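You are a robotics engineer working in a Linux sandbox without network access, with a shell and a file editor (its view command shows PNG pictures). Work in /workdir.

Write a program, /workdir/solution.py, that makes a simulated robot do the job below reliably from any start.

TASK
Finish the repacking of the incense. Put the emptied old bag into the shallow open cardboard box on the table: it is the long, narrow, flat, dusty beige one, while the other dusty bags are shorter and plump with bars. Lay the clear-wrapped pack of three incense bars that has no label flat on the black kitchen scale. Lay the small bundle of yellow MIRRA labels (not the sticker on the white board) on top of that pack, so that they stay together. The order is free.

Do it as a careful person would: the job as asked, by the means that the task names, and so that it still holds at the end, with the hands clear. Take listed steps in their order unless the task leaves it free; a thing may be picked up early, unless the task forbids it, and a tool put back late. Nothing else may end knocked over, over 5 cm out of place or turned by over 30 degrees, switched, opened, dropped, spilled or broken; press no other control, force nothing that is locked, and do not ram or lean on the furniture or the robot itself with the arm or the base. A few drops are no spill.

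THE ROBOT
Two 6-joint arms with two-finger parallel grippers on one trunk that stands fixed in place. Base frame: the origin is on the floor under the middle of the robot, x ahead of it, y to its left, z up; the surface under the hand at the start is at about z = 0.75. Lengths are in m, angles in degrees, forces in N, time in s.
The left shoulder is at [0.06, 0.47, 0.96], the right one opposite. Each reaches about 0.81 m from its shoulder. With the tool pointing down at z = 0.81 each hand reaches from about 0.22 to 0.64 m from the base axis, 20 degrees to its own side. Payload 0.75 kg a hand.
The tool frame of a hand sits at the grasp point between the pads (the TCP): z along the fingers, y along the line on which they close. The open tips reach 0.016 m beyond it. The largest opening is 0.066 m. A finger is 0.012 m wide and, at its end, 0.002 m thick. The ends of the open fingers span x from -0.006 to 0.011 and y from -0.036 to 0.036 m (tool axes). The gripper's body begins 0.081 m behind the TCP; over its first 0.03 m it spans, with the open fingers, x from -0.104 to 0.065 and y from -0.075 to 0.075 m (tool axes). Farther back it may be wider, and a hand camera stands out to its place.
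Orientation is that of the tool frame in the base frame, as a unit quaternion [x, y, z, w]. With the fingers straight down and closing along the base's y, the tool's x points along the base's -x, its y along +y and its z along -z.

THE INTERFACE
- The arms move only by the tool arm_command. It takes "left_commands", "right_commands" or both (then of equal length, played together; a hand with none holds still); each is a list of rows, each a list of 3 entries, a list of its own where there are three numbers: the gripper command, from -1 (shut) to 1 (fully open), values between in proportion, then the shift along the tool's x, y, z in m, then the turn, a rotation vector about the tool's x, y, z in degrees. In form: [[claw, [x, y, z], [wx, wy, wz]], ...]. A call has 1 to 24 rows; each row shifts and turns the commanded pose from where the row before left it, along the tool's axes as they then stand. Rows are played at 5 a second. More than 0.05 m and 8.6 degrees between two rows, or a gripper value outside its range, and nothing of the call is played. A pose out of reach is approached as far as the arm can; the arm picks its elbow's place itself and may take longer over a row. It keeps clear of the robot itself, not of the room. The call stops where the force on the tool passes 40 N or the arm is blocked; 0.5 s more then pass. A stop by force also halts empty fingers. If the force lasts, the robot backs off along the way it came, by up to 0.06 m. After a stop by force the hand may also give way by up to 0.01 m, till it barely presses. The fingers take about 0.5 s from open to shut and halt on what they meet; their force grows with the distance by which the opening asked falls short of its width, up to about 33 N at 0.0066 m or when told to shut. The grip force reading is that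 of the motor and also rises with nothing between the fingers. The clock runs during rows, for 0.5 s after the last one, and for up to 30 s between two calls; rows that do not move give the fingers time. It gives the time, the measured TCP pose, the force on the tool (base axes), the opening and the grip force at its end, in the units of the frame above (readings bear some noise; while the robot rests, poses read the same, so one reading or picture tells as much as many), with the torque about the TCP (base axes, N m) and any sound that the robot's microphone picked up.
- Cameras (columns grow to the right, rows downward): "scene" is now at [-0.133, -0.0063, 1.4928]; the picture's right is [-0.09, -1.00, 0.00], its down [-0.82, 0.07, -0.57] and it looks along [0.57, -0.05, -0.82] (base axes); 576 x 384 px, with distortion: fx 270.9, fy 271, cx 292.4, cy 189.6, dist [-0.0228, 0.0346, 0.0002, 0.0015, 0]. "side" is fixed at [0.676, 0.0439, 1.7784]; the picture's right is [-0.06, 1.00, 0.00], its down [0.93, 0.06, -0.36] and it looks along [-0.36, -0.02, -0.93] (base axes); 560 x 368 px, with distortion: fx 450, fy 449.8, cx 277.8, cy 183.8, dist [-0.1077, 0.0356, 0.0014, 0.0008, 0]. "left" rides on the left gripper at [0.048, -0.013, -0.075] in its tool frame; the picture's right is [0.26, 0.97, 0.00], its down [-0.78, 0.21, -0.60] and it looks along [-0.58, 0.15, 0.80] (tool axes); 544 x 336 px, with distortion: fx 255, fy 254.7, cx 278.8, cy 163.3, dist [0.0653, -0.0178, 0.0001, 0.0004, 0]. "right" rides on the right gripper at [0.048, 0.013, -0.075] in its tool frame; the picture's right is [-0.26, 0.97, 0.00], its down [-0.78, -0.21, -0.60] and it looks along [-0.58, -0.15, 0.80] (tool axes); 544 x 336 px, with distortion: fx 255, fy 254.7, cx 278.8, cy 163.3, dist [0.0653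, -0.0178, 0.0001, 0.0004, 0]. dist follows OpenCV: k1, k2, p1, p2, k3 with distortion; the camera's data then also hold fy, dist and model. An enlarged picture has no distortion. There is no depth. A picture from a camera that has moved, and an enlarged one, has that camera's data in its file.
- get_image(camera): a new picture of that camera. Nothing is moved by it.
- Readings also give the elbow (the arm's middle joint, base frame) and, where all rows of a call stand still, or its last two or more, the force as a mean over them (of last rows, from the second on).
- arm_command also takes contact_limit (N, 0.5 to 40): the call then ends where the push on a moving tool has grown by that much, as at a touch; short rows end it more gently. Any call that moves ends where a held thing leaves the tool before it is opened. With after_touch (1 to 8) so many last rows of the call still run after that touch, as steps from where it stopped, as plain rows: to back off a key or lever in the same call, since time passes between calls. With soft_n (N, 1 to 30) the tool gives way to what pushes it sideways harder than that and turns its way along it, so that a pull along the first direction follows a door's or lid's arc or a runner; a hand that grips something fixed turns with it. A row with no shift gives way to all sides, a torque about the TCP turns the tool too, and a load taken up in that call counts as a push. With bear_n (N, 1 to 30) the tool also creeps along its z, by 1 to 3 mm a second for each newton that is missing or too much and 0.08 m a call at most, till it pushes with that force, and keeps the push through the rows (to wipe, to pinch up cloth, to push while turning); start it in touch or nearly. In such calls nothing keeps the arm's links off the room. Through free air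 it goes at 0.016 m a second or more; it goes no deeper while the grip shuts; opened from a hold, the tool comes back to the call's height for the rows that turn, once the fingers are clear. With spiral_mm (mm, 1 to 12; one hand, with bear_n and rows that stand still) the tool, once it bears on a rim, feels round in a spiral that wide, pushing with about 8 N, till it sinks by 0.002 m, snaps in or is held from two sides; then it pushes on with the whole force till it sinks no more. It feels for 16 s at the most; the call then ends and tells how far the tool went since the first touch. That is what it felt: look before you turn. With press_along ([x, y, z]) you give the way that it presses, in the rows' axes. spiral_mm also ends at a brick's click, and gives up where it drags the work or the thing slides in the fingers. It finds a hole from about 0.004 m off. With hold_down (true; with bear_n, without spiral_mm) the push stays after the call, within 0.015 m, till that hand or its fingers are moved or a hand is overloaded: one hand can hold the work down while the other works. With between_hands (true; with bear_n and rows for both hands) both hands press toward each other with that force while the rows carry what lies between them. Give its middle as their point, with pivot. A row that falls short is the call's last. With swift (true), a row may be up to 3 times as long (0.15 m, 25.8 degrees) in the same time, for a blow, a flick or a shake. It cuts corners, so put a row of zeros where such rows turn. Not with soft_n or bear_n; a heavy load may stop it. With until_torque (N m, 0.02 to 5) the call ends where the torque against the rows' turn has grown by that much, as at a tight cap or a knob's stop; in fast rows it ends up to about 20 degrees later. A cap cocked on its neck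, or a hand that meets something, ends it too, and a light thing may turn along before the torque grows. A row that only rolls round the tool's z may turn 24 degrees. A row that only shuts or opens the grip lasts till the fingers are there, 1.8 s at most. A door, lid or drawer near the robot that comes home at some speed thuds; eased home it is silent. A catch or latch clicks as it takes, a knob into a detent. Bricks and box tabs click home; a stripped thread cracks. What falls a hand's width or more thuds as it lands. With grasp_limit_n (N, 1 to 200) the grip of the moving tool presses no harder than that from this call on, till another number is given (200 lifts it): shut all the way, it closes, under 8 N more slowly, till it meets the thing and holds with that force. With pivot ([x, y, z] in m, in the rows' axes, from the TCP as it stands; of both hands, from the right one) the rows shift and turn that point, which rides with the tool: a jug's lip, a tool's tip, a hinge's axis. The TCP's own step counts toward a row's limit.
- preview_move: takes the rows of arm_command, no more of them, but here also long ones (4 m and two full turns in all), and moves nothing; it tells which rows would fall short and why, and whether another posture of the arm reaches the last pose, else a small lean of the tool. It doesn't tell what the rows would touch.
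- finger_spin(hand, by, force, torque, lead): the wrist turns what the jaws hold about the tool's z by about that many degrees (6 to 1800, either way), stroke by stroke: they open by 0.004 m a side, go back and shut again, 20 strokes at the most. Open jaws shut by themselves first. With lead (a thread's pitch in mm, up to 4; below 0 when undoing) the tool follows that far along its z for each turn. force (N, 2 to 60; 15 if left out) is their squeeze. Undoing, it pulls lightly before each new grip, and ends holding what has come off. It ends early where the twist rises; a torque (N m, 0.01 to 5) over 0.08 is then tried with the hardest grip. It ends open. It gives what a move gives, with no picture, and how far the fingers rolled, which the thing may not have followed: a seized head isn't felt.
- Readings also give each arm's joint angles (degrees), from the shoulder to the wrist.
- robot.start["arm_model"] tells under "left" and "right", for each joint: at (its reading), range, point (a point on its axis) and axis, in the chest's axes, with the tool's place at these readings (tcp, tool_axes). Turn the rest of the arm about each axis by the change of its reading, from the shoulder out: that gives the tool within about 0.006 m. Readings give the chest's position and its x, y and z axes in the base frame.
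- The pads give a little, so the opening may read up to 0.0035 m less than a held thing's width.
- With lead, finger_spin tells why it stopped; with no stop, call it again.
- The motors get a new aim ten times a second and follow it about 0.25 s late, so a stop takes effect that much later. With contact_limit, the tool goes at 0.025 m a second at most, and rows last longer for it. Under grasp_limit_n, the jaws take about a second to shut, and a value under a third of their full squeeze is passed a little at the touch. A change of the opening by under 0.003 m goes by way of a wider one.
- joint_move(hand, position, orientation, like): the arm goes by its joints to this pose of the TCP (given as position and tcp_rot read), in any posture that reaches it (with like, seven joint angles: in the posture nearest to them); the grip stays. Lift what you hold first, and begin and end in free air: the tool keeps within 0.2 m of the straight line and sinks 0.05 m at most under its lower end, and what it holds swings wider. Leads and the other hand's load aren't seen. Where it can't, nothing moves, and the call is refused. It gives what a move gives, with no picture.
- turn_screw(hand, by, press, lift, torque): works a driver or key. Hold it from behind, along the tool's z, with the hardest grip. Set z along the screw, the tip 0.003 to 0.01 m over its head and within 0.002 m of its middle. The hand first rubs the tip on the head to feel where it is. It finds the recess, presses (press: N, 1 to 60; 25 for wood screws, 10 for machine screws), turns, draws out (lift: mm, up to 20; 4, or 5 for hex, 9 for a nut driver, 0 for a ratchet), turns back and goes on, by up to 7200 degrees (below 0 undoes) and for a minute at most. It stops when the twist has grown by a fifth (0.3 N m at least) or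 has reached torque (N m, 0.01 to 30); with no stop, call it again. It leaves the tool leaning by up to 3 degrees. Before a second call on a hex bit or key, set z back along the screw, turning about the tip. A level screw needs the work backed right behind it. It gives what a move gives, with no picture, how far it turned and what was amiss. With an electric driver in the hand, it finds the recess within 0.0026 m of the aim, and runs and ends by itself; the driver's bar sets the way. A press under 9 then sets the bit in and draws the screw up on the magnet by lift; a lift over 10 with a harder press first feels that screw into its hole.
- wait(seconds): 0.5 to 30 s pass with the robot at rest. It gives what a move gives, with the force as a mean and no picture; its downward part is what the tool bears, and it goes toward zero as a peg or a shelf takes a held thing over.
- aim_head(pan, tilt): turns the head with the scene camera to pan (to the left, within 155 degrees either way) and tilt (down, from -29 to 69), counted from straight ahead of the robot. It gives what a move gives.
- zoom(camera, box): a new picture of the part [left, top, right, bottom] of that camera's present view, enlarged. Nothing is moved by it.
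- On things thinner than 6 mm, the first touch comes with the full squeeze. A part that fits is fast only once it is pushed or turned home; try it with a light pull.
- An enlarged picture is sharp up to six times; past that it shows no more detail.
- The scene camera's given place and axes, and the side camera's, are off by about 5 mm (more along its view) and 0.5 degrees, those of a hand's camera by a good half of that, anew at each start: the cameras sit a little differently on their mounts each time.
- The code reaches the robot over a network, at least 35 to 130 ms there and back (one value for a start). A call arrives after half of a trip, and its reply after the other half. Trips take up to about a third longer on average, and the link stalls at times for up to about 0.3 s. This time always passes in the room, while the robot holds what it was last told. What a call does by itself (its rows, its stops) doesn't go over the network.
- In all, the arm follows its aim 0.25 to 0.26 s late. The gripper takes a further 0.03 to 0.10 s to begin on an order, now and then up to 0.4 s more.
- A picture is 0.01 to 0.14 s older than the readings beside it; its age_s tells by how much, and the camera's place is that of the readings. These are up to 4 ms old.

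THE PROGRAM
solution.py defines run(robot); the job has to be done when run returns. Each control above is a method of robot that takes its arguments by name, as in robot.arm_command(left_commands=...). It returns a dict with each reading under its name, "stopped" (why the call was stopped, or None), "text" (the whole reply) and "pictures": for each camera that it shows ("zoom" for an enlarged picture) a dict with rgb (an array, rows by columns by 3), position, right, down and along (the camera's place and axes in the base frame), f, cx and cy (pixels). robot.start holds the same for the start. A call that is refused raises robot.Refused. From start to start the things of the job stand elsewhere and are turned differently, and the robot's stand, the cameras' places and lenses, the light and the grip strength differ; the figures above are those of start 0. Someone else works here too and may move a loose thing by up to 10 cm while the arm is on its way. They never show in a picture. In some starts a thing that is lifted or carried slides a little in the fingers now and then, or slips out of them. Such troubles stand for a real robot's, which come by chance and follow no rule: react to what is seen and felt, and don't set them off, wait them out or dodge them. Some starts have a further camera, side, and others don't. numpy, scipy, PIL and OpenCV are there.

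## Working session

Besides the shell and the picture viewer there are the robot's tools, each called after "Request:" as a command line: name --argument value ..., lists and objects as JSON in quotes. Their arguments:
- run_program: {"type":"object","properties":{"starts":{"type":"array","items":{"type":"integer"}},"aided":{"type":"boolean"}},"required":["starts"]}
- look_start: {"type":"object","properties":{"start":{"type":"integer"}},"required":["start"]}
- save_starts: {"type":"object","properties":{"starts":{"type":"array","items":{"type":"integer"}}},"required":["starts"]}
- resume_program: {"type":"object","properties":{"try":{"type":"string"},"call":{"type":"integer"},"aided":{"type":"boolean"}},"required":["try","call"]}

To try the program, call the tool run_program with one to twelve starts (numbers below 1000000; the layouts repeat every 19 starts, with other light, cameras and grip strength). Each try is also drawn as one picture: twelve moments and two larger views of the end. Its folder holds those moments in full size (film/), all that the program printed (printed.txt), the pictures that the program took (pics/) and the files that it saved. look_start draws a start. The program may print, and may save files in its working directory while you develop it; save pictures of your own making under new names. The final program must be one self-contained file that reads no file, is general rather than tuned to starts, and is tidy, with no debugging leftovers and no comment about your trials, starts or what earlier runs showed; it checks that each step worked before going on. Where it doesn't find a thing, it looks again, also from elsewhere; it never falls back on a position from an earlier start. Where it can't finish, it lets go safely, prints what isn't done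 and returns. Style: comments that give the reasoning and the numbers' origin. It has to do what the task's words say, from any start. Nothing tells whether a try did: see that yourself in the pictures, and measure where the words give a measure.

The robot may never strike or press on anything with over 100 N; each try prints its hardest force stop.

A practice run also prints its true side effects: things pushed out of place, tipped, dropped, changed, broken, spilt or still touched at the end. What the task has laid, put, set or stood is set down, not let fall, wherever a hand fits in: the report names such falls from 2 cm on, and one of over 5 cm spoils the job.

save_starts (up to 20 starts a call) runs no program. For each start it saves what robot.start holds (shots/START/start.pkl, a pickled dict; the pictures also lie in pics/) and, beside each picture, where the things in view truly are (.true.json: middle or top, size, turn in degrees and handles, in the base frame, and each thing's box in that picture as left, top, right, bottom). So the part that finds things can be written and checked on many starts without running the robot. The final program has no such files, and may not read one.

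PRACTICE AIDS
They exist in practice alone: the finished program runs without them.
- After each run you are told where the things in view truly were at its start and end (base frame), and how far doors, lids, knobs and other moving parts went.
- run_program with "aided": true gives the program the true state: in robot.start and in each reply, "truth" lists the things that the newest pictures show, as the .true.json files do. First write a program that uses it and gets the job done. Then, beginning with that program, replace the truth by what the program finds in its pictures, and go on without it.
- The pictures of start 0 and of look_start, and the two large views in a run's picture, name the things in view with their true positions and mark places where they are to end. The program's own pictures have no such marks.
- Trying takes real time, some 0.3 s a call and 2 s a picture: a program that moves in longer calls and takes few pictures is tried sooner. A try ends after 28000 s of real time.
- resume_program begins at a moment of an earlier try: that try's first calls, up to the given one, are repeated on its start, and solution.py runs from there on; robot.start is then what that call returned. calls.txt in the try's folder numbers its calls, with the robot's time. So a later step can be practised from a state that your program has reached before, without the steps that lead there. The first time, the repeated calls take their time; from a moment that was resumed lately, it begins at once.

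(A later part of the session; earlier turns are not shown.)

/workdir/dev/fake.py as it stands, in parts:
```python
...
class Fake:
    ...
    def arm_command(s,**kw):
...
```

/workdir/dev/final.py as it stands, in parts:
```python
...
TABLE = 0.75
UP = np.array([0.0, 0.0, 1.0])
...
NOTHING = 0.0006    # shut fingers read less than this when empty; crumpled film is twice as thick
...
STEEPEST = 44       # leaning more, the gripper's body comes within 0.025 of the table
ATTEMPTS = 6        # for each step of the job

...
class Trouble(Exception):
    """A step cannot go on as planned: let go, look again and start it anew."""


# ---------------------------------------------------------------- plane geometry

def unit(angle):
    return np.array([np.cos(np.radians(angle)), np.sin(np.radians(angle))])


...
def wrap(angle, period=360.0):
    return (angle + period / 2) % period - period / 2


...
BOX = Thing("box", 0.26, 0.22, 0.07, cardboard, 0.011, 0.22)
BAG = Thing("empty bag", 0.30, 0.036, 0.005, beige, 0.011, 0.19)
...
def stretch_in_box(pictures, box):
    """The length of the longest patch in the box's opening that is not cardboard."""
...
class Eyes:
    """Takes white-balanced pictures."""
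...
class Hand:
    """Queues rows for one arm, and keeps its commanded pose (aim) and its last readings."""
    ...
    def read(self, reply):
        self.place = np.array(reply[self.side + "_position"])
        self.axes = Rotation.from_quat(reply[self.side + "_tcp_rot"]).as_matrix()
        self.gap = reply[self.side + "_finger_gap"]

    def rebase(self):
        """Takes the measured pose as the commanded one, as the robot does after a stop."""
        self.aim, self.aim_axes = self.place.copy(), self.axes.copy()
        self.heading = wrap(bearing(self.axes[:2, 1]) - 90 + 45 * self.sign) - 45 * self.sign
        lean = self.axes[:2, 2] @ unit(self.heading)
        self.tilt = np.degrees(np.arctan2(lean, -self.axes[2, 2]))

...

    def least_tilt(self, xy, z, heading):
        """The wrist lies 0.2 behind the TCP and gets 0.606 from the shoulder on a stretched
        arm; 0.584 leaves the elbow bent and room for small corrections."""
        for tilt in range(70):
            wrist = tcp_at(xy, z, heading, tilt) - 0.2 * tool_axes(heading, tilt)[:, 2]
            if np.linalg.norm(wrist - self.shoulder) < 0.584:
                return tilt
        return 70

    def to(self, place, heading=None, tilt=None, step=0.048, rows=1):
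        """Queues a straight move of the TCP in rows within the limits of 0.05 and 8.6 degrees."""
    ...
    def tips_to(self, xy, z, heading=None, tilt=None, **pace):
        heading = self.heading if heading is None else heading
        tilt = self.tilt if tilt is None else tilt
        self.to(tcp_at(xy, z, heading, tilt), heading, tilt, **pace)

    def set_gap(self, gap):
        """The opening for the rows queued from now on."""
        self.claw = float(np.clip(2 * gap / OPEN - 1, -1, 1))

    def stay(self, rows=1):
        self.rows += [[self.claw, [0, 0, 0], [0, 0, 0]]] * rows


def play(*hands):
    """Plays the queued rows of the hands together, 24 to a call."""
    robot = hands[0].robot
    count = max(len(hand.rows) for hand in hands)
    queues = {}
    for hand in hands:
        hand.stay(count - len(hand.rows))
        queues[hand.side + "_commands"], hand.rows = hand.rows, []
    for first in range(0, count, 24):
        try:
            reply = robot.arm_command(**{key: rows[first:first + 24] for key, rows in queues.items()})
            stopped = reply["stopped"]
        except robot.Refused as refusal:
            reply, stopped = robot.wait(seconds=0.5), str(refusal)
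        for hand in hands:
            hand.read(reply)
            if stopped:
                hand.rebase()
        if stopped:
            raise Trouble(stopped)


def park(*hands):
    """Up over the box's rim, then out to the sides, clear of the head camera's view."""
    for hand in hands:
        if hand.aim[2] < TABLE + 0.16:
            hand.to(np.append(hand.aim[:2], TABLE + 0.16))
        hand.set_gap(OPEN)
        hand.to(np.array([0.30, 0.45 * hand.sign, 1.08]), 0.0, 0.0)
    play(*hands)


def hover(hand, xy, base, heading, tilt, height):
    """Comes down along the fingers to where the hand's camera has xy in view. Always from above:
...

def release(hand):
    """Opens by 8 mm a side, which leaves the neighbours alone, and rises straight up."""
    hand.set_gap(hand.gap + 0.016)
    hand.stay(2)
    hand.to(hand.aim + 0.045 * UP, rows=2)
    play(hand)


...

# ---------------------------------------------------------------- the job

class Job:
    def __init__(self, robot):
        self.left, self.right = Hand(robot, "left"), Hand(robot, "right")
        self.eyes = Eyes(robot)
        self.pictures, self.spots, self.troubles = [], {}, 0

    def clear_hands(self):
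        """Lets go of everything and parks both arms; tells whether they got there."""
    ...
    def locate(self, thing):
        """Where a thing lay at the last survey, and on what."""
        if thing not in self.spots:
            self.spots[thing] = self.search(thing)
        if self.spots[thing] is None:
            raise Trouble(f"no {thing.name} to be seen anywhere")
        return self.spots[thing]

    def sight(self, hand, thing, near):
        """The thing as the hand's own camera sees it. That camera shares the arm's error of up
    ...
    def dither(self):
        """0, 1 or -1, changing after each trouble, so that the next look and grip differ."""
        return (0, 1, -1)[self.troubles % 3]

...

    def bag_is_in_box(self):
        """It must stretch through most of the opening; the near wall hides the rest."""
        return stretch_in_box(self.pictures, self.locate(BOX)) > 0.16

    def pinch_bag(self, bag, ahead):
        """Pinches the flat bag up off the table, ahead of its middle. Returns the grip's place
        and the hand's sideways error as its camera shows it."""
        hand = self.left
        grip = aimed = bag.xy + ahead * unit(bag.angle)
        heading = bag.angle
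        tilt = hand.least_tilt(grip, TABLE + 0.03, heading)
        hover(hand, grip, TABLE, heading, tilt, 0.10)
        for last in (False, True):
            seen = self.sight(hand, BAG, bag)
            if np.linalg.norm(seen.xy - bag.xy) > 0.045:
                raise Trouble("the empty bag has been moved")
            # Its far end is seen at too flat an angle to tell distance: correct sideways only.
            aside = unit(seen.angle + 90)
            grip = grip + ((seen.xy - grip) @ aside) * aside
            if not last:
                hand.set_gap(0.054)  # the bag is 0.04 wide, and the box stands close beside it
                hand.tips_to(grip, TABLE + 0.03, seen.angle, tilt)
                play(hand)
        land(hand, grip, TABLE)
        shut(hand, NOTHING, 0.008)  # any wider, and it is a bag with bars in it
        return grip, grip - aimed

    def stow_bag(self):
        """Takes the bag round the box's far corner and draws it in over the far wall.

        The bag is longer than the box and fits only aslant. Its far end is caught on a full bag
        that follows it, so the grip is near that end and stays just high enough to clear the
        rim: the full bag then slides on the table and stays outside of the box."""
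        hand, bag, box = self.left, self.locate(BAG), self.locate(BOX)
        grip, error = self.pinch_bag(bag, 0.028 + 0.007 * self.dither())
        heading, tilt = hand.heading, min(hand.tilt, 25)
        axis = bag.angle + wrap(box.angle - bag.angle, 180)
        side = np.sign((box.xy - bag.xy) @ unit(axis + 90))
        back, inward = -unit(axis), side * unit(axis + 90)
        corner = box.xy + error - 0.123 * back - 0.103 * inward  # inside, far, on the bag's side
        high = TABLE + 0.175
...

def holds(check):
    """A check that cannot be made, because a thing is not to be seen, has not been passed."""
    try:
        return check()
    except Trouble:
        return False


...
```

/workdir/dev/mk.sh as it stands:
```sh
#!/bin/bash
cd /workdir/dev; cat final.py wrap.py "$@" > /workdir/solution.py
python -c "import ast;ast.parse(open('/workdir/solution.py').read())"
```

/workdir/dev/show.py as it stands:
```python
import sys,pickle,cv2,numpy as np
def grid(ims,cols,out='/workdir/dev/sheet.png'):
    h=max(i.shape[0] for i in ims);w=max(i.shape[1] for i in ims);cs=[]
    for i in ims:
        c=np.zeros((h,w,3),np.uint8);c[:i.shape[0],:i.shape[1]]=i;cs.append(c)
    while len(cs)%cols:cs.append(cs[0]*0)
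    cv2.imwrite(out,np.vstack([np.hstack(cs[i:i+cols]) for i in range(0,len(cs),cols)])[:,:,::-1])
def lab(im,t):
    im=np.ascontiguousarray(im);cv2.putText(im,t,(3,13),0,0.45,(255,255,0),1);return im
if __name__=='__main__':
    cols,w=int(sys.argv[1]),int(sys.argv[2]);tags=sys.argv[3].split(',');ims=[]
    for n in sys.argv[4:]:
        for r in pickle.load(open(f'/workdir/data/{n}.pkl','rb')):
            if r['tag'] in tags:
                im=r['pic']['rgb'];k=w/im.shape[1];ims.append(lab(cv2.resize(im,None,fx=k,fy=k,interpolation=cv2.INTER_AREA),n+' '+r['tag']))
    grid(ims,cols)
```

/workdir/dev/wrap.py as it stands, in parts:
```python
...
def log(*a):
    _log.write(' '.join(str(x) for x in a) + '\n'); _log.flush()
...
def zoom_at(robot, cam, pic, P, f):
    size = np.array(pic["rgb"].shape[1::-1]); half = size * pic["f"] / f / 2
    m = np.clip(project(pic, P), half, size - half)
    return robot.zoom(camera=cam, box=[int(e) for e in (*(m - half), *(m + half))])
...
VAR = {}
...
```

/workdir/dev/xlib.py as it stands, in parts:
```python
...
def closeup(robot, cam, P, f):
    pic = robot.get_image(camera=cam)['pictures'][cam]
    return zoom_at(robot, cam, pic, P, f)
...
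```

```bash
cd /workdir/dev; python - <<'EOF'
s=open('final.py').read()

# least_tilt with a choice of stretch
s=s.replace('''    def least_tilt(self, xy, z, heading):
        """The wrist lies 0.2 behind the TCP and gets 0.606 from the shoulder on a stretched
        arm; 0.584 leaves the elbow bent and room for small corrections."""
''','''    def least_tilt(self, xy, z, heading, stretch=0.584):
        """The wrist lies 0.2 behind the TCP and gets 0.606 from the shoulder on a stretched
        arm; 0.584 leaves the elbow bent and room for small corrections."""
''').replace("if np.linalg.norm(wrist - self.shoulder) < 0.584:","if np.linalg.norm(wrist - self.shoulder) < stretch:")

old=s[s.index("    def bag_is_in_box(self):"):s.index("def holds(check):")]
new='''    def bag_is_in_box(self):
        """It must stretch through the opening for two thirds of its length; the near wall hides
        the rest."""
        return stretch_in_box(self.pictures, self.locate(BOX)) > 0.2

    def pinch_bag(self, bag):
        """Pinches the flat bag up off the table, a little ahead of its middle."""
        hand = self.left
        aimed = bag.xy + (0.028 + 0.007 * self.dither()) * unit(bag.angle)
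        tilt = hand.least_tilt(aimed, TABLE + 0.03, bag.angle, EASY_STRETCH)
        hover(hand, aimed, TABLE, bag.angle, tilt, 0.10)
        for close in (False, True):
            try:
                seen = self.sight(hand, BAG, bag)
            except Trouble:
                # A pinch leaves creases that break up its outline; the arm's error still holds.
                if self.left_error is None:
                    raise
                seen = bag._replace(xy=bag.xy + self.left_error)
            if np.linalg.norm(seen.xy - bag.xy) > 0.045:
                raise Trouble("someone has moved the empty bag")
            # Its far end is seen at too flat an angle to tell distance: correct sideways only.
            aside = unit(seen.angle + 90)
            self.left_error = ((seen.xy - aimed) @ aside) * aside
            if not close:
                hand.set_gap(0.054)  # the bag is 0.04 wide, and the box stands close beside it
                hand.tips_to(aimed + self.left_error, TABLE + 0.03, seen.angle, tilt)
                play(hand)
        insist(land, hand, aimed + self.left_error, TABLE)
        insist(shut, hand, NOTHING, 0.008)  # any wider, and it is a bag with bars in it

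    def stow_bag(self):
        hand, bag, box = self.left, self.locate(BAG), self.locate(BOX)
        self.pinch_bag(bag)
        heading, tilt = hand.heading, hand.tilt
        axis = bag.angle + wrap(box.angle - bag.angle, 180)
        side = np.sign((box.xy - bag.xy) @ unit(axis + 90))
        back, inward = -unit(axis), side * unit(axis + 90)
        corner = box.xy + self.left_error - 0.123 * back - 0.103 * inward
        hand.to(hand.aim + 0.045 * UP, rows=2)
        for along, across, height, turn, dip in BAG_WAY:
            xy, aim = corner + along * back + across * inward, heading - side * turn
            lean = min(tilt + dip, 37) if dip is not None else min(tilt, 18)
            lean = max(lean, hand.least_tilt(xy, TABLE + height, aim, EASY_STRETCH))
            insist(carry, hand, xy, TABLE + height, aim, lean)
        hand.set_gap(0.03)
        hand.stay(2)
        hand.to(hand.aim + 0.11 * UP, rows=3)
        play(hand)


'''
s=s.replace(old,new)
s=s.replace('''        self.pictures, self.spots, self.troubles = [], {}, 0
''','''        self.pictures, self.spots, self.troubles = [], {}, 0
        self.left_error = None  # how far beside its readings the left hand was found, at the bag
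''')
s=s.replace('''ATTEMPTS = 6 ''','''EASY_STRETCH = 0.565  # from shoulder to wrist; on a straighter arm friction reads as up to 40 N
ATTEMPTS = 6 ''')
s=s.replace('''    """A step cannot go on as planned: let go, look again and start it anew."""
''','''    """A step cannot go on as planned: let go, look again and start it anew."""


class Stopped(Trouble):
    """The robot has cut a move short."""
''')
s=s.replace('''            stopped = reply["stopped"]
''','''            stopped = reply["stopped"]
            if not stopped and "out of reach" in reply["text"]:
                stopped = "a pose was out of reach"
''').replace("            raise Trouble(stopped)\n","            raise Stopped(stopped)\n")
s=s.replace('''def park(*hands):''','''def insist(move, *arguments):
    """Makes a move, and twice more from where it is stopped: the force is reckoned from the
    motors, so friction alone may stop it. The stop itself keeps a real push under 40 N."""
    for spare in (2, 1, 0):
        try:
            return move(*arguments)
        except Stopped:
            if not spare:
                raise


def park(*hands):''')
s=s.replace('''def release(hand):''','''def carry(hand, xy, z, heading, tilt):
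    """Moves the fingertips at 0.14 m/s, so that what hangs from them does not swing."""
    hand.tips_to(xy, z, heading, tilt, step=0.028)
    play(hand)
    if hand.gap < NOTHING:
        raise Trouble("it slipped out of the fingers")


def release(hand):''')
s=s.replace('''# ---------------------------------------------------------------- the job
''','''# ---------------------------------------------------------------- the job

BAG_WAY = []

''')
open('final.py','w').write(s)
EOF
cat > var.py <<'EOF'

H = 0.175
END = [(0.125,0.115,0.12,42,18),(0.13,0.12,0.065,38,None),(0.175,0.14,0.03,15,None)]
WAYS = dict(
 L1=[(0.015,-0.045,0.09,0,0),(0.015,0.0,H,15,0),(0.03,0.05,H,35,0),(0.09,0.09,H,40,18)]+END,
 L2=[(-0.005,-0.05,0.09,0,0),(-0.015,-0.03,H,15,0),(-0.015,0.05,H,35,0),(0.09,0.085,H,40,18)]+END)
Job.pack_is_on_scale = Job.labels_are_on_pack = lambda self: True
ATTEMPTS = 2
def setup(robot):
    k = int(os.getcwd().split('start')[-1])
    VAR['name'] = list(WAYS)[k % len(WAYS)]; log('variant', VAR)
    BAG_WAY[:] = WAYS[VAR['name']]
_carry = carry
def carry(hand, xy, z, heading, tilt):
    _carry(hand, xy, z, heading, tilt)
    if z > 0.86 or z < 0.8: zoom_at(hand.robot, 'scene', HEAD[0], [xy[0] + 0.02, xy[1] - 0.06, 0.8], 800)
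HEAD = []
_ei = Eyes.__init__
def _e(self, robot): _ei(self, robot); HEAD.append(self.head)
Eyes.__init__ = _e
EOF
./mk.sh var.py
```

```text
(no output)
```

Request:
run_program --starts '[123,129,130,126,120,125,128,111]' --aided true

```text
start 123: the program ran to its end; ended at 31 s after 33 calls; force stops 0; side effects: none; picture: runs/029_start123/film.png
truly, at the start (base frame, m): empty dusty bag middle [0.504, 0.066, 0.756]; order box top [0.418, 0.226, 0.756], turned -89.0 degrees; unlabelled incense pack middle [0.375, -0.096, 0.756], turned -2.0 degrees; kitchen scale pan top [0.468, -0.3, 0.768], turned -90.0 degrees; bundle of mirra labels middle [0.622, -0.085, 0.755], turned -9.0 degrees; kitchen scale tare button middle [0.364, -0.355, 0.769], slid to -0.0 (shut 0.0, open 0.002); open order box middle [0.418, 0.226, 0.787], turned -89.0 degrees; label slip middle [0.479, 0.065, 0.751], its own corners [[0.455, 0.074, 0.751], [0.456, 0.053, 0.751], [0.504, 0.057, 0.751], [0.502, 0.077, 0.751]], 100% lying open; kitchen scale middle [0.45, -0.3, 0.759], turned -90.0 degrees; packing tape roll middle [0.387, -0.471, 0.774], turned -90.0 degrees; pino incense bar middle [0.69, 0.055, 0.756], turned -82.0 degrees; sealed bundle of cellophane bags middle [0.404, 0.421, 0.752], its own corners [[0.294, 0.518, 0.753], [0.262, 0.456, 0.753], [0.514, 0.324, 0.752], [0.547, 0.387, 0.753]], 100% lying open; new cellophane bag middle [0.399, 0.427, 0.755]; pino incense bar middle [0.695, 0.039, 0.756], turned -82.0 degrees
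truly, at the end (base frame, m): empty dusty bag middle [0.347, 0.275, 0.817]; order box top [0.376, 0.243, 0.757], turned -84.0 degrees; unlabelled incense pack middle [0.375, -0.096, 0.756], turned -2.0 degrees; kitchen scale pan top [0.468, -0.3, 0.768], turned -90.0 degrees; bundle of mirra labels middle [0.622, -0.085, 0.755], turned -9.0 degrees; packing tape roll middle [0.387, -0.471, 0.774], turned -90.0 degrees; kitchen scale tare button middle [0.364, -0.355, 0.769], slid to -0.0 (shut 0.0, open 0.002); label slip middle [0.263, 0.316, 0.782], its own corners [[0.261, 0.33, 0.76], [0.25, 0.312, 0.759], [0.267, 0.301, 0.802], [0.278, 0.317, 0.802]], 51% lying open; new cellophane bag middle [0.399, 0.435, 0.755]; sealed bundle of cellophane bags middle [0.404, 0.421, 0.752], its own corners [[0.294, 0.518, 0.753], [0.262, 0.456, 0.753], [0.514, 0.325, 0.752], [0.547, 0.387, 0.753]], 100% lying open; crumpled empty bag middle [0.398, 0.552, 0.762]; crumpled empty bag middle [0.457, 0.483, 0.756]; open order box middle [0.377, 0.242, 0.788], turned -84.0 degrees; kitchen scale middle [0.45, -0.3, 0.759], turned -90.0 degrees; dusty pino bag middle [0.512, 0.214, 0.819]; mobile phone middle [0.525, -0.565, 0.754], turned -82.0 degrees
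truly, parts that move: kitchen scale tare button slides from 0 (shut) to 2 (open) mm: -0 at the start, -0 to -0 on the way, -0 at the end
All three steps are done.

start 129: the program ran to its end; ended at 32 s after 34 calls; force stops 0; side effects: none; picture: runs/029_start129/film.png
truly, at the start (base frame, m): empty dusty bag middle [0.554, 0.117, 0.756]; order box top [0.456, 0.272, 0.756], turned -92.0 degrees; unlabelled incense pack middle [0.454, -0.057, 0.756], turned -38.0 degrees; kitchen scale pan top [0.518, -0.25, 0.768], turned -90.0 degrees; bundle of mirra labels middle [0.638, -0.105, 0.755], turned -2.0 degrees; open order box middle [0.456, 0.272, 0.787], turned -92.0 degrees; tape strip middle [0.3, 0.136, 0.75], turned -96.0 degrees; label slip middle [0.529, 0.115, 0.751], its own corners [[0.505, 0.124, 0.751], [0.506, 0.103, 0.751], [0.554, 0.107, 0.751], [0.552, 0.128, 0.751]], 100% lying open; sealed bundle of cellophane bags middle [0.454, 0.471, 0.752], its own corners [[0.344, 0.568, 0.753], [0.311, 0.506, 0.753], [0.564, 0.375, 0.752], [0.597, 0.437, 0.753]], 100% lying open; kitchen scale tare button middle [0.414, -0.305, 0.769], slid to -0.0 (shut 0.0, open 0.002); new cellophane bag middle [0.449, 0.477, 0.755]; kitchen scale middle [0.5, -0.25, 0.759], turned -90.0 degrees; pino incense bar middle [0.74, 0.105, 0.756], turned -82.0 degrees; crumpled empty bag middle [0.509, 0.532, 0.757]
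truly, at the end (base frame, m): empty dusty bag middle [0.392, 0.322, 0.802]; order box top [0.405, 0.287, 0.756], turned -87.0 degrees; unlabelled incense pack middle [0.454, -0.057, 0.756], turned -38.0 degrees; kitchen scale pan top [0.518, -0.25, 0.768], turned -90.0 degrees; bundle of mirra labels middle [0.638, -0.105, 0.755], turned -2.0 degrees; label slip middle [0.294, 0.345, 0.775], its own corners [[0.276, 0.356, 0.759], [0.277, 0.335, 0.758], [0.313, 0.335, 0.79], [0.312, 0.356, 0.79]], 80% lying open; packing tape roll middle [0.437, -0.421, 0.774], turned -90.0 degrees; new cellophane bag middle [0.449, 0.478, 0.755]; sealed bundle of cellophane bags middle [0.454, 0.471, 0.752], its own corners [[0.344, 0.568, 0.753], [0.311, 0.506, 0.753], [0.564, 0.375, 0.753], [0.597, 0.437, 0.753]], 100% lying open; kitchen scale tare button middle [0.414, -0.305, 0.769], slid to -0.0 (shut 0.0, open 0.002); open order box middle [0.405, 0.286, 0.787], turned -87.0 degrees; crumpled empty bag middle [0.448, 0.603, 0.762]; crumpled empty bag middle [0.509, 0.532, 0.757]; dusty pino bag middle [0.551, 0.263, 0.814]; new cellophane bag middle [0.488, -0.625, 0.75]; kitchen scale middle [0.5, -0.25, 0.759], turned -90.0 degrees
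truly, parts that move: kitchen scale tare button slides from 0 (shut) to 2 (open) mm: -0 at the start, -0 to -0 on the way, -0 at the end
All three steps are done.

start 130: the program ran to its end; ended at 41 s after 40 calls; force stops 4, the hardest at 65 N; side effects: none; picture: runs/029_start130/film.png
truly, at the start (base frame, m): empty dusty bag middle [0.554, 0.067, 0.756]; order box top [0.468, 0.226, 0.756], turned -89.0 degrees; unlabelled incense pack middle [0.438, -0.093, 0.756], turned -106.0 degrees; kitchen scale pan top [0.518, -0.3, 0.768], turned -90.0 degrees; bundle of mirra labels middle [0.63, -0.118, 0.755], turned -166.0 degrees; tape strip middle [0.3, 0.086, 0.75], turned -96.0 degrees; kitchen scale tare button middle [0.414, -0.355, 0.769], slid to -0.0 (shut 0.0, open 0.002); open order box middle [0.468, 0.226, 0.787], turned -89.0 degrees; kitchen scale middle [0.5, -0.3, 0.759], turned -90.0 degrees; label slip middle [0.529, 0.065, 0.751], its own corners [[0.505, 0.074, 0.751], [0.506, 0.053, 0.751], [0.554, 0.057, 0.751], [0.552, 0.078, 0.751]], 100% lying open; packing tape roll middle [0.437, -0.471, 0.774], turned -90.0 degrees; sealed bundle of cellophane bags middle [0.454, 0.421, 0.752], its own corners [[0.344, 0.518, 0.753], [0.311, 0.456, 0.753], [0.564, 0.325, 0.752], [0.597, 0.387, 0.753]], 100% lying open; new cellophane bag middle [0.449, 0.427, 0.755]
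truly, at the end (base frame, m): empty dusty bag middle [0.555, 0.071, 0.757]; order box top [0.469, 0.232, 0.756], turned -88.0 degrees; unlabelled incense pack middle [0.438, -0.093, 0.756], turned -106.0 degrees; kitchen scale pan top [0.518, -0.3, 0.768], turned -90.0 degrees; bundle of mirra labels middle [0.63, -0.118, 0.755], turned -166.0 degrees; packing tape roll middle [0.437, -0.471, 0.774], turned -90.0 degrees; kitchen scale tare button middle [0.414, -0.355, 0.769], slid to -0.0 (shut 0.0, open 0.002); new cellophane bag middle [0.449, 0.428, 0.755]; sealed bundle of cellophane bags middle [0.454, 0.421, 0.752], its own corners [[0.344, 0.518, 0.753], [0.311, 0.456, 0.753], [0.564, 0.325, 0.752], [0.597, 0.387, 0.753]], 100% lying open; crumpled empty bag middle [0.448, 0.553, 0.762]; crumpled empty bag middle [0.509, 0.482, 0.757]; kitchen scale middle [0.5, -0.3, 0.759], turned -90.0 degrees; open order box middle [0.469, 0.231, 0.787], turned -88.0 degrees; new cellophane bag middle [0.488, -0.675, 0.75]; mobile phone middle [0.575, -0.565, 0.754], turned -82.0 degrees
truly, parts that move: kitchen scale tare button slides from 0 (shut) to 2 (open) mm: -0 at the start, -0 to -0 on the way, -0 at the end
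Trouble in putting the empty bag into the box: stopped in row 2 (left hand): the force on the tool passed its limit at 60 N (the readings are from after the stop); the commanded pose is now the measured one
Trouble in putting the empty bag into the box: the fingers closed to 0.0095, which is not the thing's width
Trouble in drawing the arms back: stopped in row 1 (left hand): the force on the tool passed its limit at 40 N (the readings are from after the stop); the commanded pose is now the measured one
Not done: putting the empty bag into the box.

start 126: the program ran to its end; ended at 28 s after 33 calls; force stops 0; side effects: none; picture: runs/029_start126/film.png
truly, at the start (base frame, m): empty dusty bag middle [0.554, 0.217, 0.756]; order box top [0.468, 0.376, 0.756], turned -89.0 degrees; unlabelled incense pack middle [0.379, 0.015, 0.756], turned 69.0 degrees; kitchen scale pan top [0.518, -0.15, 0.768], turned -90.0 degrees; bundle of mirra labels middle [0.617, 0.122, 0.755], turned -101.0 degrees; kitchen scale tare button middle [0.414, -0.205, 0.769], slid to -0.0 (shut 0.0, open 0.002); kitchen scale middle [0.5, -0.15, 0.759], turned -90.0 degrees; packing tape roll middle [0.437, -0.321, 0.774], turned -90.0 degrees; open order box middle [0.468, 0.376, 0.787], turned -89.0 degrees; label slip middle [0.529, 0.215, 0.751], its own corners [[0.505, 0.224, 0.751], [0.506, 0.203, 0.751], [0.554, 0.207, 0.751], [0.552, 0.228, 0.751]], 100% lying open
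truly, at the end (base frame, m): empty dusty bag middle [0.396, 0.43, 0.797]; order box top [0.41, 0.393, 0.757], turned -83.0 degrees; unlabelled incense pack middle [0.379, 0.015, 0.756], turned 69.0 degrees; kitchen scale pan top [0.518, -0.15, 0.768], turned -90.0 degrees; bundle of mirra labels middle [0.617, 0.122, 0.755], turned -101.0 degrees; label slip middle [0.301, 0.463, 0.775], its own corners [[0.288, 0.48, 0.76], [0.281, 0.461, 0.759], [0.314, 0.446, 0.79], [0.322, 0.466, 0.791]], 88% lying open; open order box middle [0.41, 0.392, 0.788], turned -83.0 degrees; packing tape roll middle [0.437, -0.321, 0.774], turned -90.0 degrees; dusty pino bag middle [0.553, 0.365, 0.815]; new cellophane bag middle [0.447, 0.585, 0.755]; sealed bundle of cellophane bags middle [0.454, 0.571, 0.752], its own corners [[0.344, 0.668, 0.753], [0.311, 0.606, 0.753], [0.564, 0.475, 0.753], [0.597, 0.537, 0.753]], 100% lying open; new cellophane bag middle [0.488, -0.525, 0.75]; tape strip middle [0.3, 0.236, 0.75], turned -96.0 degrees; new cellophane bag middle [0.488, -0.605, 0.75]; pino incense bar middle [0.593, 0.368, 0.798], turned -94.0 degrees; kitchen scale tare button middle [0.414, -0.205, 0.769], slid to -0.0 (shut 0.0, open 0.002)
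truly, parts that move: kitchen scale tare button slides from 0 (shut) to 2 (open) mm: -0 at the start, -0 to -0 on the way, -0 at the end
All three steps are done.

start 120: the program ran to its end; ended at 48 s after 45 calls; force stops 0; side effects: bag pino was pushed out of place; picture: runs/029_start120/film.png
truly, at the start (base frame, m): empty dusty bag middle [0.504, 0.066, 0.756]; order box top [0.418, 0.226, 0.756], turned -89.0 degrees; unlabelled incense pack middle [0.384, -0.078, 0.756], turned 66.0 degrees; kitchen scale pan top [0.468, -0.3, 0.768], turned -90.0 degrees; bundle of mirra labels middle [0.561, -0.073, 0.755], turned -55.0 degrees; open order box middle [0.418, 0.226, 0.787], turned -89.0 degrees; label slip middle [0.479, 0.065, 0.751], its own corners [[0.455, 0.074, 0.751], [0.456, 0.053, 0.751], [0.504, 0.057, 0.751], [0.502, 0.077, 0.751]], 100% lying open; kitchen scale tare button middle [0.364, -0.355, 0.769], slid to -0.0 (shut 0.0, open 0.002); kitchen scale middle [0.45, -0.3, 0.759], turned -90.0 degrees; sealed bundle of cellophane bags middle [0.404, 0.421, 0.752], its own corners [[0.294, 0.518, 0.753], [0.262, 0.456, 0.753], [0.514, 0.324, 0.752], [0.547, 0.387, 0.753]], 100% lying open; new cellophane bag middle [0.399, 0.427, 0.755]; packing tape roll middle [0.387, -0.471, 0.774], turned -90.0 degrees; pino incense bar middle [0.69, 0.055, 0.756], turned -82.0 degrees; pino incense bar middle [0.695, 0.039, 0.756], turned -82.0 degrees; dusty pino bag middle [0.705, 0.049, 0.757]
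truly, at the end (base frame, m): empty dusty bag middle [0.333, 0.152, 0.805]; order box top [0.417, 0.228, 0.756], turned -88.0 degrees; unlabelled incense pack middle [0.384, -0.078, 0.756], turned 66.0 degrees; kitchen scale pan top [0.468, -0.3, 0.768], turned -90.0 degrees; bundle of mirra labels middle [0.561, -0.073, 0.755], turned -55.0 degrees; packing tape roll middle [0.387, -0.471, 0.774], turned -90.0 degrees; kitchen scale tare button middle [0.364, -0.355, 0.769], slid to -0.0 (shut 0.0, open 0.002); new cellophane bag middle [0.401, 0.426, 0.755]; sealed bundle of cellophane bags middle [0.406, 0.42, 0.752], its own corners [[0.296, 0.517, 0.753], [0.264, 0.455, 0.753], [0.516, 0.323, 0.752], [0.549, 0.385, 0.753]], 100% lying open; crumpled empty bag middle [0.398, 0.552, 0.762]; crumpled empty bag middle [0.459, 0.482, 0.757]; label slip middle [0.319, 0.217, 0.786], its own corners [[0.34, 0.222, 0.772], [0.324, 0.215, 0.761], [0.298, 0.211, 0.801], [0.313, 0.219, 0.812]], 29% lying open; kitchen scale middle [0.45, -0.3, 0.759], turned -90.0 degrees; open order box middle [0.417, 0.227, 0.787], turned -88.0 degrees; mobile phone middle [0.525, -0.565, 0.754], turned -82.0 degrees; new cellophane bag middle [0.438, -0.675, 0.75]
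truly, parts that move: kitchen scale tare button slides from 0 (shut) to 2 (open) mm: -0 at the start, -0 to -0 on the way, -0 at the end
Trouble in putting the empty bag into the box: the fingers closed to 0.0002, which is not the thing's width
Not done: putting the empty bag into the box.

start 125: the program ran to its end; ended at 32 s after 34 calls; force stops 0; side effects: none; picture: runs/029_start125/film.png
truly, at the start (base frame, m): empty dusty bag middle [0.504, 0.066, 0.756]; order box top [0.418, 0.226, 0.756], turned -89.0 degrees; unlabelled incense pack middle [0.404, -0.146, 0.756], turned 92.0 degrees; kitchen scale pan top [0.468, -0.3, 0.768], turned -90.0 degrees; bundle of mirra labels middle [0.457, -0.076, 0.755], turned 95.0 degrees; kitchen scale tare button middle [0.364, -0.355, 0.769], slid to -0.0 (shut 0.0, open 0.002); kitchen scale middle [0.45, -0.3, 0.759], turned -90.0 degrees; open order box middle [0.418, 0.226, 0.787], turned -89.0 degrees; label slip middle [0.479, 0.065, 0.751], its own corners [[0.455, 0.074, 0.751], [0.456, 0.053, 0.751], [0.504, 0.057, 0.751], [0.502, 0.077, 0.751]], 100% lying open; packing tape roll middle [0.387, -0.471, 0.774], turned -90.0 degrees
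truly, at the end (base frame, m): empty dusty bag middle [0.355, 0.273, 0.786]; order box top [0.416, 0.231, 0.756], turned -88.0 degrees; unlabelled incense pack middle [0.404, -0.146, 0.756], turned 92.0 degrees; kitchen scale pan top [0.468, -0.3, 0.768], turned -90.0 degrees; bundle of mirra labels middle [0.457, -0.076, 0.755], turned 95.0 degrees; packing tape roll middle [0.387, -0.471, 0.774], turned -90.0 degrees; label slip middle [0.312, 0.319, 0.784], its own corners [[0.33, 0.316, 0.766], [0.312, 0.308, 0.76], [0.296, 0.319, 0.804], [0.313, 0.325, 0.809]], 50% lying open; kitchen scale tare button middle [0.364, -0.355, 0.769], slid to -0.0 (shut 0.0, open 0.002); new cellophane bag middle [0.399, 0.428, 0.755]; sealed bundle of cellophane bags middle [0.404, 0.421, 0.752], its own corners [[0.294, 0.518, 0.753], [0.262, 0.456, 0.753], [0.514, 0.325, 0.752], [0.547, 0.387, 0.753]], 100% lying open; crumpled empty bag middle [0.398, 0.552, 0.762]; crumpled empty bag middle [0.459, 0.482, 0.757]; kitchen scale middle [0.45, -0.3, 0.759], turned -90.0 degrees; open order box middle [0.416, 0.231, 0.787], turned -88.0 degrees; mobile phone middle [0.525, -0.565, 0.754], turned -82.0 degrees; new cellophane bag middle [0.438, -0.675, 0.75]
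truly, parts that move: kitchen scale tare button slides from 0 (shut) to 2 (open) mm: -0 at the start, -0 to -0 on the way, -0 at the end
All three steps are done.

start 128: the program ran to its end; ended at 34 s after 37 calls; force stops 1, the hardest at 40 N; side effects: none; picture: runs/029_start128/film.png
truly, at the start (base frame, m): empty dusty bag middle [0.504, 0.066, 0.756]; order box top [0.418, 0.226, 0.756], turned -89.0 degrees; unlabelled incense pack middle [0.45, -0.063, 0.756], turned 171.0 degrees; kitchen scale pan top [0.468, -0.3, 0.768], turned -90.0 degrees; bundle of mirra labels middle [0.584, -0.116, 0.755], turned 140.0 degrees; open order box middle [0.418, 0.226, 0.787], turned -89.0 degrees; label slip middle [0.479, 0.065, 0.751], its own corners [[0.455, 0.074, 0.751], [0.456, 0.053, 0.751], [0.504, 0.057, 0.751], [0.502, 0.077, 0.751]], 100% lying open; sealed bundle of cellophane bags middle [0.404, 0.421, 0.752], its own corners [[0.294, 0.518, 0.753], [0.262, 0.456, 0.753], [0.514, 0.324, 0.752], [0.547, 0.387, 0.753]], 100% lying open; kitchen scale tare button middle [0.364, -0.355, 0.769], slid to -0.0 (shut 0.0, open 0.002); new cellophane bag middle [0.399, 0.427, 0.755]; kitchen scale middle [0.45, -0.3, 0.759], turned -90.0 degrees
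truly, at the end (base frame, m): empty dusty bag middle [0.356, 0.279, 0.804]; order box top [0.378, 0.24, 0.757], turned -85.0 degrees; unlabelled incense pack middle [0.45, -0.063, 0.756], turned 171.0 degrees; kitchen scale pan top [0.468, -0.3, 0.768], turned -90.0 degrees; bundle of mirra labels middle [0.584, -0.116, 0.755], turned 140.0 degrees; packing tape roll middle [0.387, -0.471, 0.774], turned -90.0 degrees; label slip middle [0.268, 0.317, 0.781], its own corners [[0.262, 0.332, 0.76], [0.254, 0.313, 0.759], [0.275, 0.301, 0.801], [0.283, 0.321, 0.802]], 60% lying open; kitchen scale tare button middle [0.364, -0.355, 0.769], slid to -0.0 (shut 0.0, open 0.002); new cellophane bag middle [0.397, 0.435, 0.755]; crumpled empty bag middle [0.398, 0.552, 0.762]; sealed bundle of cellophane bags middle [0.404, 0.421, 0.752], its own corners [[0.294, 0.518, 0.753], [0.262, 0.456, 0.753], [0.514, 0.325, 0.752], [0.547, 0.387, 0.753]], 100% lying open; crumpled empty bag middle [0.457, 0.483, 0.756]; open order box middle [0.378, 0.239, 0.788], turned -85.0 degrees; kitchen scale middle [0.45, -0.3, 0.759], turned -90.0 degrees; mobile phone middle [0.525, -0.565, 0.754], turned -82.0 degrees; dusty pino bag middle [0.52, 0.215, 0.816]
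truly, parts that move: kitchen scale tare button slides from 0 (shut) to 2 (open) mm: -0 at the start, -0 to -0 on the way, -0 at the end
All three steps are done.

start 111: the program ran to its end; ended at 33 s after 33 calls; force stops 0; side effects: none; picture: runs/029_start111/film.png
truly, at the start (base frame, m): empty dusty bag middle [0.554, 0.067, 0.756]; order box top [0.468, 0.226, 0.756], turned -89.0 degrees; unlabelled incense pack middle [0.438, -0.093, 0.756], turned -106.0 degrees; kitchen scale pan top [0.518, -0.3, 0.768], turned -90.0 degrees; bundle of mirra labels middle [0.63, -0.118, 0.755], turned -166.0 degrees; open order box middle [0.468, 0.226, 0.787], turned -89.0 degrees; label slip middle [0.529, 0.065, 0.751], its own corners [[0.505, 0.074, 0.751], [0.506, 0.053, 0.751], [0.554, 0.057, 0.751], [0.552, 0.078, 0.751]], 100% lying open; kitchen scale tare button middle [0.414, -0.355, 0.769], slid to -0.0 (shut 0.0, open 0.002); kitchen scale middle [0.5, -0.3, 0.759], turned -90.0 degrees; sealed bundle of cellophane bags middle [0.454, 0.421, 0.752], its own corners [[0.344, 0.518, 0.753], [0.311, 0.456, 0.753], [0.564, 0.325, 0.752], [0.597, 0.387, 0.753]], 100% lying open; new cellophane bag middle [0.449, 0.427, 0.755]
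truly, at the end (base frame, m): empty dusty bag middle [0.395, 0.251, 0.801]; order box top [0.47, 0.227, 0.756], turned -89.0 degrees; unlabelled incense pack middle [0.438, -0.093, 0.756], turned -106.0 degrees; kitchen scale pan top [0.518, -0.3, 0.768], turned -90.0 degrees; bundle of mirra labels middle [0.63, -0.118, 0.755], turned -166.0 degrees; packing tape roll middle [0.437, -0.471, 0.774], turned -90.0 degrees; kitchen scale tare button middle [0.414, -0.355, 0.769], slid to -0.0 (shut 0.0, open 0.002); label slip middle [0.378, 0.263, 0.796], its own corners [[0.354, 0.272, 0.802], [0.364, 0.265, 0.818], [0.402, 0.255, 0.79], [0.391, 0.26, 0.773]], 30% lying open; new cellophane bag middle [0.449, 0.427, 0.755]; sealed bundle of cellophane bags middle [0.454, 0.421, 0.752], its own corners [[0.344, 0.518, 0.753], [0.311, 0.456, 0.753], [0.564, 0.325, 0.752], [0.597, 0.387, 0.753]], 100% lying open; crumpled empty bag middle [0.448, 0.553, 0.762]; crumpled empty bag middle [0.509, 0.482, 0.757]; kitchen scale middle [0.5, -0.3, 0.759], turned -90.0 degrees; open order box middle [0.47, 0.226, 0.787], turned -89.0 degrees; new cellophane bag middle [0.488, -0.675, 0.75]; mobile phone middle [0.575, -0.565, 0.754], turned -82.0 degrees
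truly, parts that move: kitchen scale tare button slides from 0 (shut) to 2 (open) mm: -0 at the start, -0 to -0 on the way, -0 at the end
All three steps are done.
```

```bash
cd /workdir/dev; python ends.py 029 4 400 && cat ../runs/029_start130/log.txt | cut -c1-200 | head -40
```

```text
111 L2 t 26.2 pack -80,207,-12 lab 191,-28,-1 | mid (197,129,51) top 127 (86,79,21) (98,70,26) (302,185,116) (306,144,127) pino None str 0.277
120 L1 t 40.9 pack -84,221,-12 lab -159,76,-1 | mid (209,30,55) top 88 (144,-15,15) (194,-26,63) (198,106,29) (243,95,57) pino (-158,-84,7) str 0.094
123 L2 t 24.7 pack -93,204,-12 lab 19,246,-1 | mid (149,138,67) top 122 (32,81,87) (37,109,116) (231,208,21) (248,176,9) pino (-8,61,69) str 0.26
125 L2 t 25.4 pack -64,154,-12 lab -55,68,-1 | mid (182,147,36) top 69 (89,88,25) (107,75,58) (216,207,46) (248,191,50) pino None str 0.3
126 L1 t 22.3 pack -139,164,-12 lab -183,185,-1 | mid (132,142,47) top 74 (4,112,52) (25,76,74) (229,210,9) (248,172,8) pino (-15,58,65) str 0.259
128 L1 t 27.5 pack -18,237,-12 lab 31,-140,-1 | mid (141,144,54) top 76 (14,116,51) (27,84,75) (235,207,21) (247,173,9) pino (-16,66,66) str 0.267
129 L2 t 25.8 pack -64,193,-12 lab 75,174,-1 | mid (134,139,52) top 81 (3,122,59) (20,88,81) (248,143,8) (248,185,8) pino (-21,72,64) str 0.248
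130 L1 t 34.1 pack -80,207,-12 lab 191,-28,-1 | mid (42,-59,7) top 26 (-99,-77,1) (-99,-31,4) (187,-92,2) (193,-50,3) pino None str 0.013
cwd /workdir/runs/029_start130
variant {'name': 'L1'}
   see box n=3 [0.472 0.23 ] 0 0.750 0.71
   stretch 0.012
   see empty bag n=3 [0.5508 0.0717] 6 0.750 0.31
l t=7.4 p=[0.5002 0.0682 0.8727] err=[-3.8  1.4  3.3] h=6 a=38 F=[-11.8, 13.7, 2.0] gap=0.066 
   sight empty bag [0.5825 0.062 ] 7 0.750 0.26 0.28 0.23
l t=8.6 p=[0.5709 0.0597 0.8023] err=[-1.5 -1.   2.9] h=7 a=38 F=[-17.7, 19.2, 2.9] gap=0.0542 
   sight empty bag [0.5822 0.064 ] 7 0.750 0.28 0.31 0.23
l t=10.1 p=[0.5749 0.0612 0.7745] err=[ 1.3 -2.6 14.1] h=7 a=38 F=[-10.9, 8.5, 12.0] gap=0.0542 
l t=10.8 p=[0.5756 0.0608 0.774 ] err=[ 2.  -3.  18.6] h=7 a=38 F=[-16.8, 14.2, 15.4] gap=0.0542 
   borne at 4.6
l t=12.2 p=[0.5734 0.062  0.7734] err=[-0.2 -1.8 -1.6] h=7 a=38 F=[9.2, -10.4, 0.2] gap=0.0016 
l t=13.3 p=[0.5733 0.062  0.7735] err=[  1.   -8.  -85.7] h=7 a=43 F=[-0.1, 1.5, 1.1] gap=0.0016 stopped in row 3 (left hand): the force on the tool passed its limit at 40 N (the readings are from aft
l t=14.2 p=[0.5733 0.062  0.7735] err=[  1.   -8.  -85.7] h=7 a=43 F=[-0.2, -0.5, -0.8] gap=0.0016 stopped in row 2 (left hand): the force on the tool passed its limit at 65 N (the readings are from a
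l t=15.1 p=[0.5733 0.062  0.7735] err=[  1.   -8.  -85.7] h=7 a=43 F=[1.2, 0.4, -0.5] gap=0.0016 stopped in row 2 (left hand): the force on the tool passed its limit at 60 N (the readings are from aft
PRINT Trouble in putting the empty bag into the box: stopped in row 2 (left hand): the force on the tool passed its limit at 60 N (the readings are from after the stop); the commanded pose is now the 
l t=15.9 p=[0.5734 0.062  0.7735] err=[0.1 0.  5. ] h=6 a=38 F=[0.5, 0.0, 4.6] gap=0.0016 
l t=16.6 p=[0.5759 0.0612 0.7748] err=[ 2.6 -0.8 11.3] h=6 a=38 F=[1.2, -3.7, 5.3] gap=0.0016 
l t=17.4 p=[0.5763 0.0608 0.7747] err=[ 3.  -1.2 16.2] h=6 a=38 F=[-14.4, 15.3, 11.3] gap=0.0016 
   borne at 5.3
l t=19.1 p=[0.5714 0.0644 0.8041] err=[ -1.9   2.4 -16.6] h=6 a=38 F=[18.7, -20.1, -8.2] gap=0.0175 
   see box n=3 [0.472 0.234] 0 0.750 0.70
   stretch 0.004
   see empty bag n=3 [0.5504 0.0757] 5 0.750 0.31
l t=26.1 p=[0.5074 0.0733 0.8775] err=[-3.1  1.1  8.1] h=5 a=38 F=[-11.1, 14.0, 1.9] gap=0.0656 
   sight empty bag [0.5751 0.065 ] 5 0.750 0.20 0.20 0.20
l t=27.4 p=[0.5763 0.0653 0.8075] err=[-2.2  0.   8.1] h=5 a=38 F=[-17.9, 17.8, 4.3] gap=0.0534 
   sight empty bag [0.573 0.067] 5 0.750 0.23 0.23 0.23
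l t=28.9 p=[0.5805 0.0648 0.7743] err=[-0.1 -2.6 13.9] h=5 a=38 F=[-16.6, 16.3, 10.7] gap=0.0534 
l t=29.6 p=[0.582  0.064  0.7745] err=[ 1.4 -3.4 19.1] h=5 a=38 F=[-17.3, 16.0, 13.4] gap=0.0534 
   borne at 5.1
l t=31.0 p=[0.5812 0.0646 0.7739] err=[ 0.6 -2.8 -1.6] h=5 a=38 F=[25.4, -27.8, 0.3] gap=0.0095 
PRINT Trouble in putting the empty bag into the box: the fingers closed to 0.0095, which is not the thing's width
l t=31.8 p=[0.5813 0.064  0.7742] err=[ 0.7 -3.4  3.7] h=5 a=38 F=[4.1, -11.0, 1.2] gap=0.0064 stopped in row 1 (left hand): the force on the tool passed its limit at 40 N (the readings are from after
l t=34.1 p=[0.5789 0.0668 0.8008] err=[ -2.4   2.8 -18.4] h=4 a=39 F=[8.6, -9.9, -8.5] gap=0.022 
PRINT Trouble in drawing the arms back: stopped in row 1 (left hand): the force on the tool passed its limit at 40 N (the readings are from after the stop); the commanded pose is now the measured one
   see box n=3 [0.474  0.2361] 2 0.750 0.69
   stretch 0.013
PRINT Not done: putting the empty bag into the box.
```

View /workdir/dev/sheet.png

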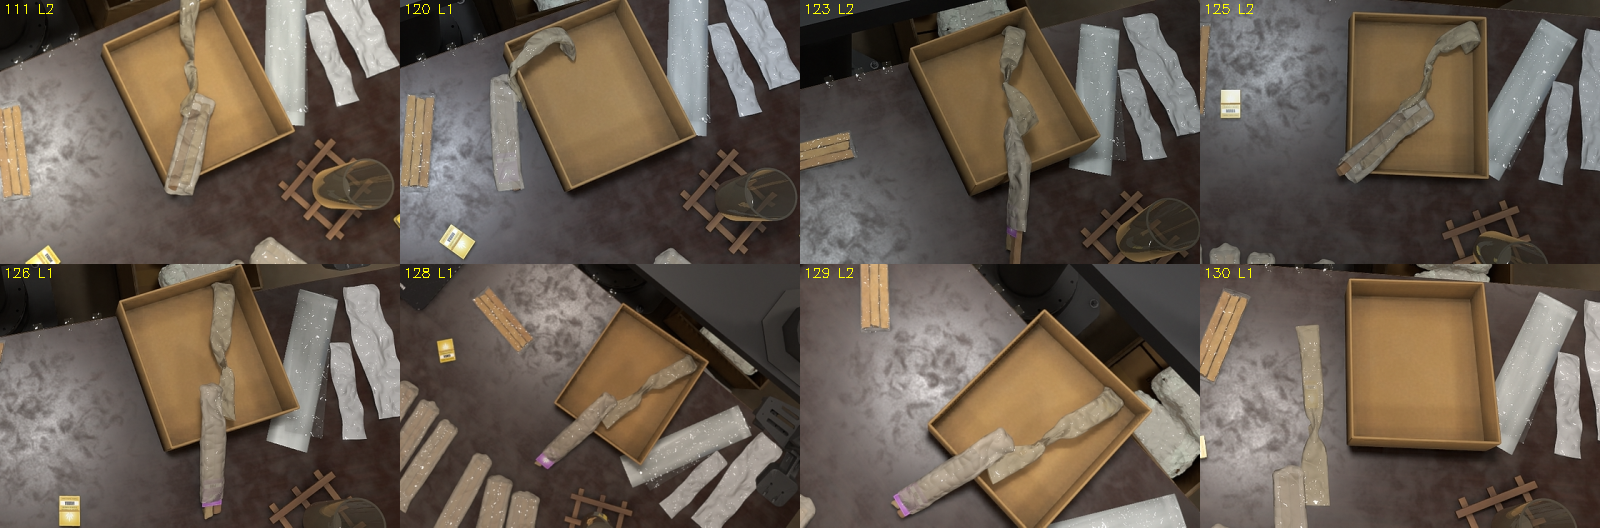

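```bash
cd /workdir/runs; cut -c1-200 029_start130/calls.txt | head -24; cat ../dev/xlib.py; cat ../dev/x3.py
```

```text
1 1.1 s aim_head
2 1.2 s get_image
3 3.4 s arm_command
4 3.4 s zoom
5 3.5 s zoom
6 3.5 s zoom
7 7.4 s arm_command
8 7.4 s get_image
9 8.6 s arm_command
10 8.7 s get_image
11 10.1 s arm_command
12 10.8 s arm_command
13 12.2 s arm_command
14 13.3 s arm_command
15 14.2 s arm_command
16 15.1 s arm_command
17 15.9 s arm_command
18 16.6 s arm_command
19 17.4 s arm_command
20 19.1 s arm_command
21 22.3 s arm_command
22 22.3 s zoom
23 22.4 s zoom
24 22.4 s zoom

def truth(robot, eyes, P):
    r = zoom_at(robot, 'scene', eyes.head, P, 700)
    T = {t['name']: t for t in r['truth']}
    for n in ('empty dusty bag', 'dusty pino bag'):
        if n in T: log('    ', n, T[n]['centre'], T[n]['corners'])
    return T
def closeup(robot, cam, P, f):
    pic = robot.get_image(camera=cam)['pictures'][cam]
    return zoom_at(robot, cam, pic, P, f)
def safe(*hands):
    try: play(*hands)
    except Trouble as t: log('STOP', str(t)[:90])

def run(robot):
    L = Hand(robot, 'left'); L.claw = -1
    log(robot.start['text'][:900].replace('\n', ' | '))
    log(robot.start['arm_model']['left'] if 'arm_model' in robot.start else '')
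    L.tips_to(np.array([0.476, 0.237]), 0.815, -34, 18, step=0.028)
    log(robot.preview_move(left_commands=L.rows)['text'][:700])
    r = robot.arm_command(left_commands=L.rows); log(r['text'][:900].replace('\n', ' | '))
```

```bash
cd /workdir/dev; cat > x4.py <<'EOF'

def run(robot):
    L = Hand(robot, 'left'); L.claw = -1
    head = robot.get_image(camera='scene')['pictures']['scene']
    def pics():
        zoom_at(robot, 'scene', head, [0.56, 0.09, 0.78], 1100)
        robot.get_image(camera='left')
        try: closeup(robot, 'side', [0.56, 0.09, 0.78], 1500)
        except Exception as e: pass
    pics()
    for k in range(8):
        L.to(L.aim + 0.008 * UP)
        r = robot.arm_command(left_commands=L.rows); L.rows = []
        log(k, r['left_position'], r['left_contact_force'], r['left_torque'], r['left_joint angles'], r['left_finger_gap'], (r['stopped'] or '')[:70])
        if r['stopped']: L.read(r); L.rebase()
        if k in (3,): pics()
    pics()
EOF
./mk.sh xlib.py x4.py
```

```text
(no output)
```

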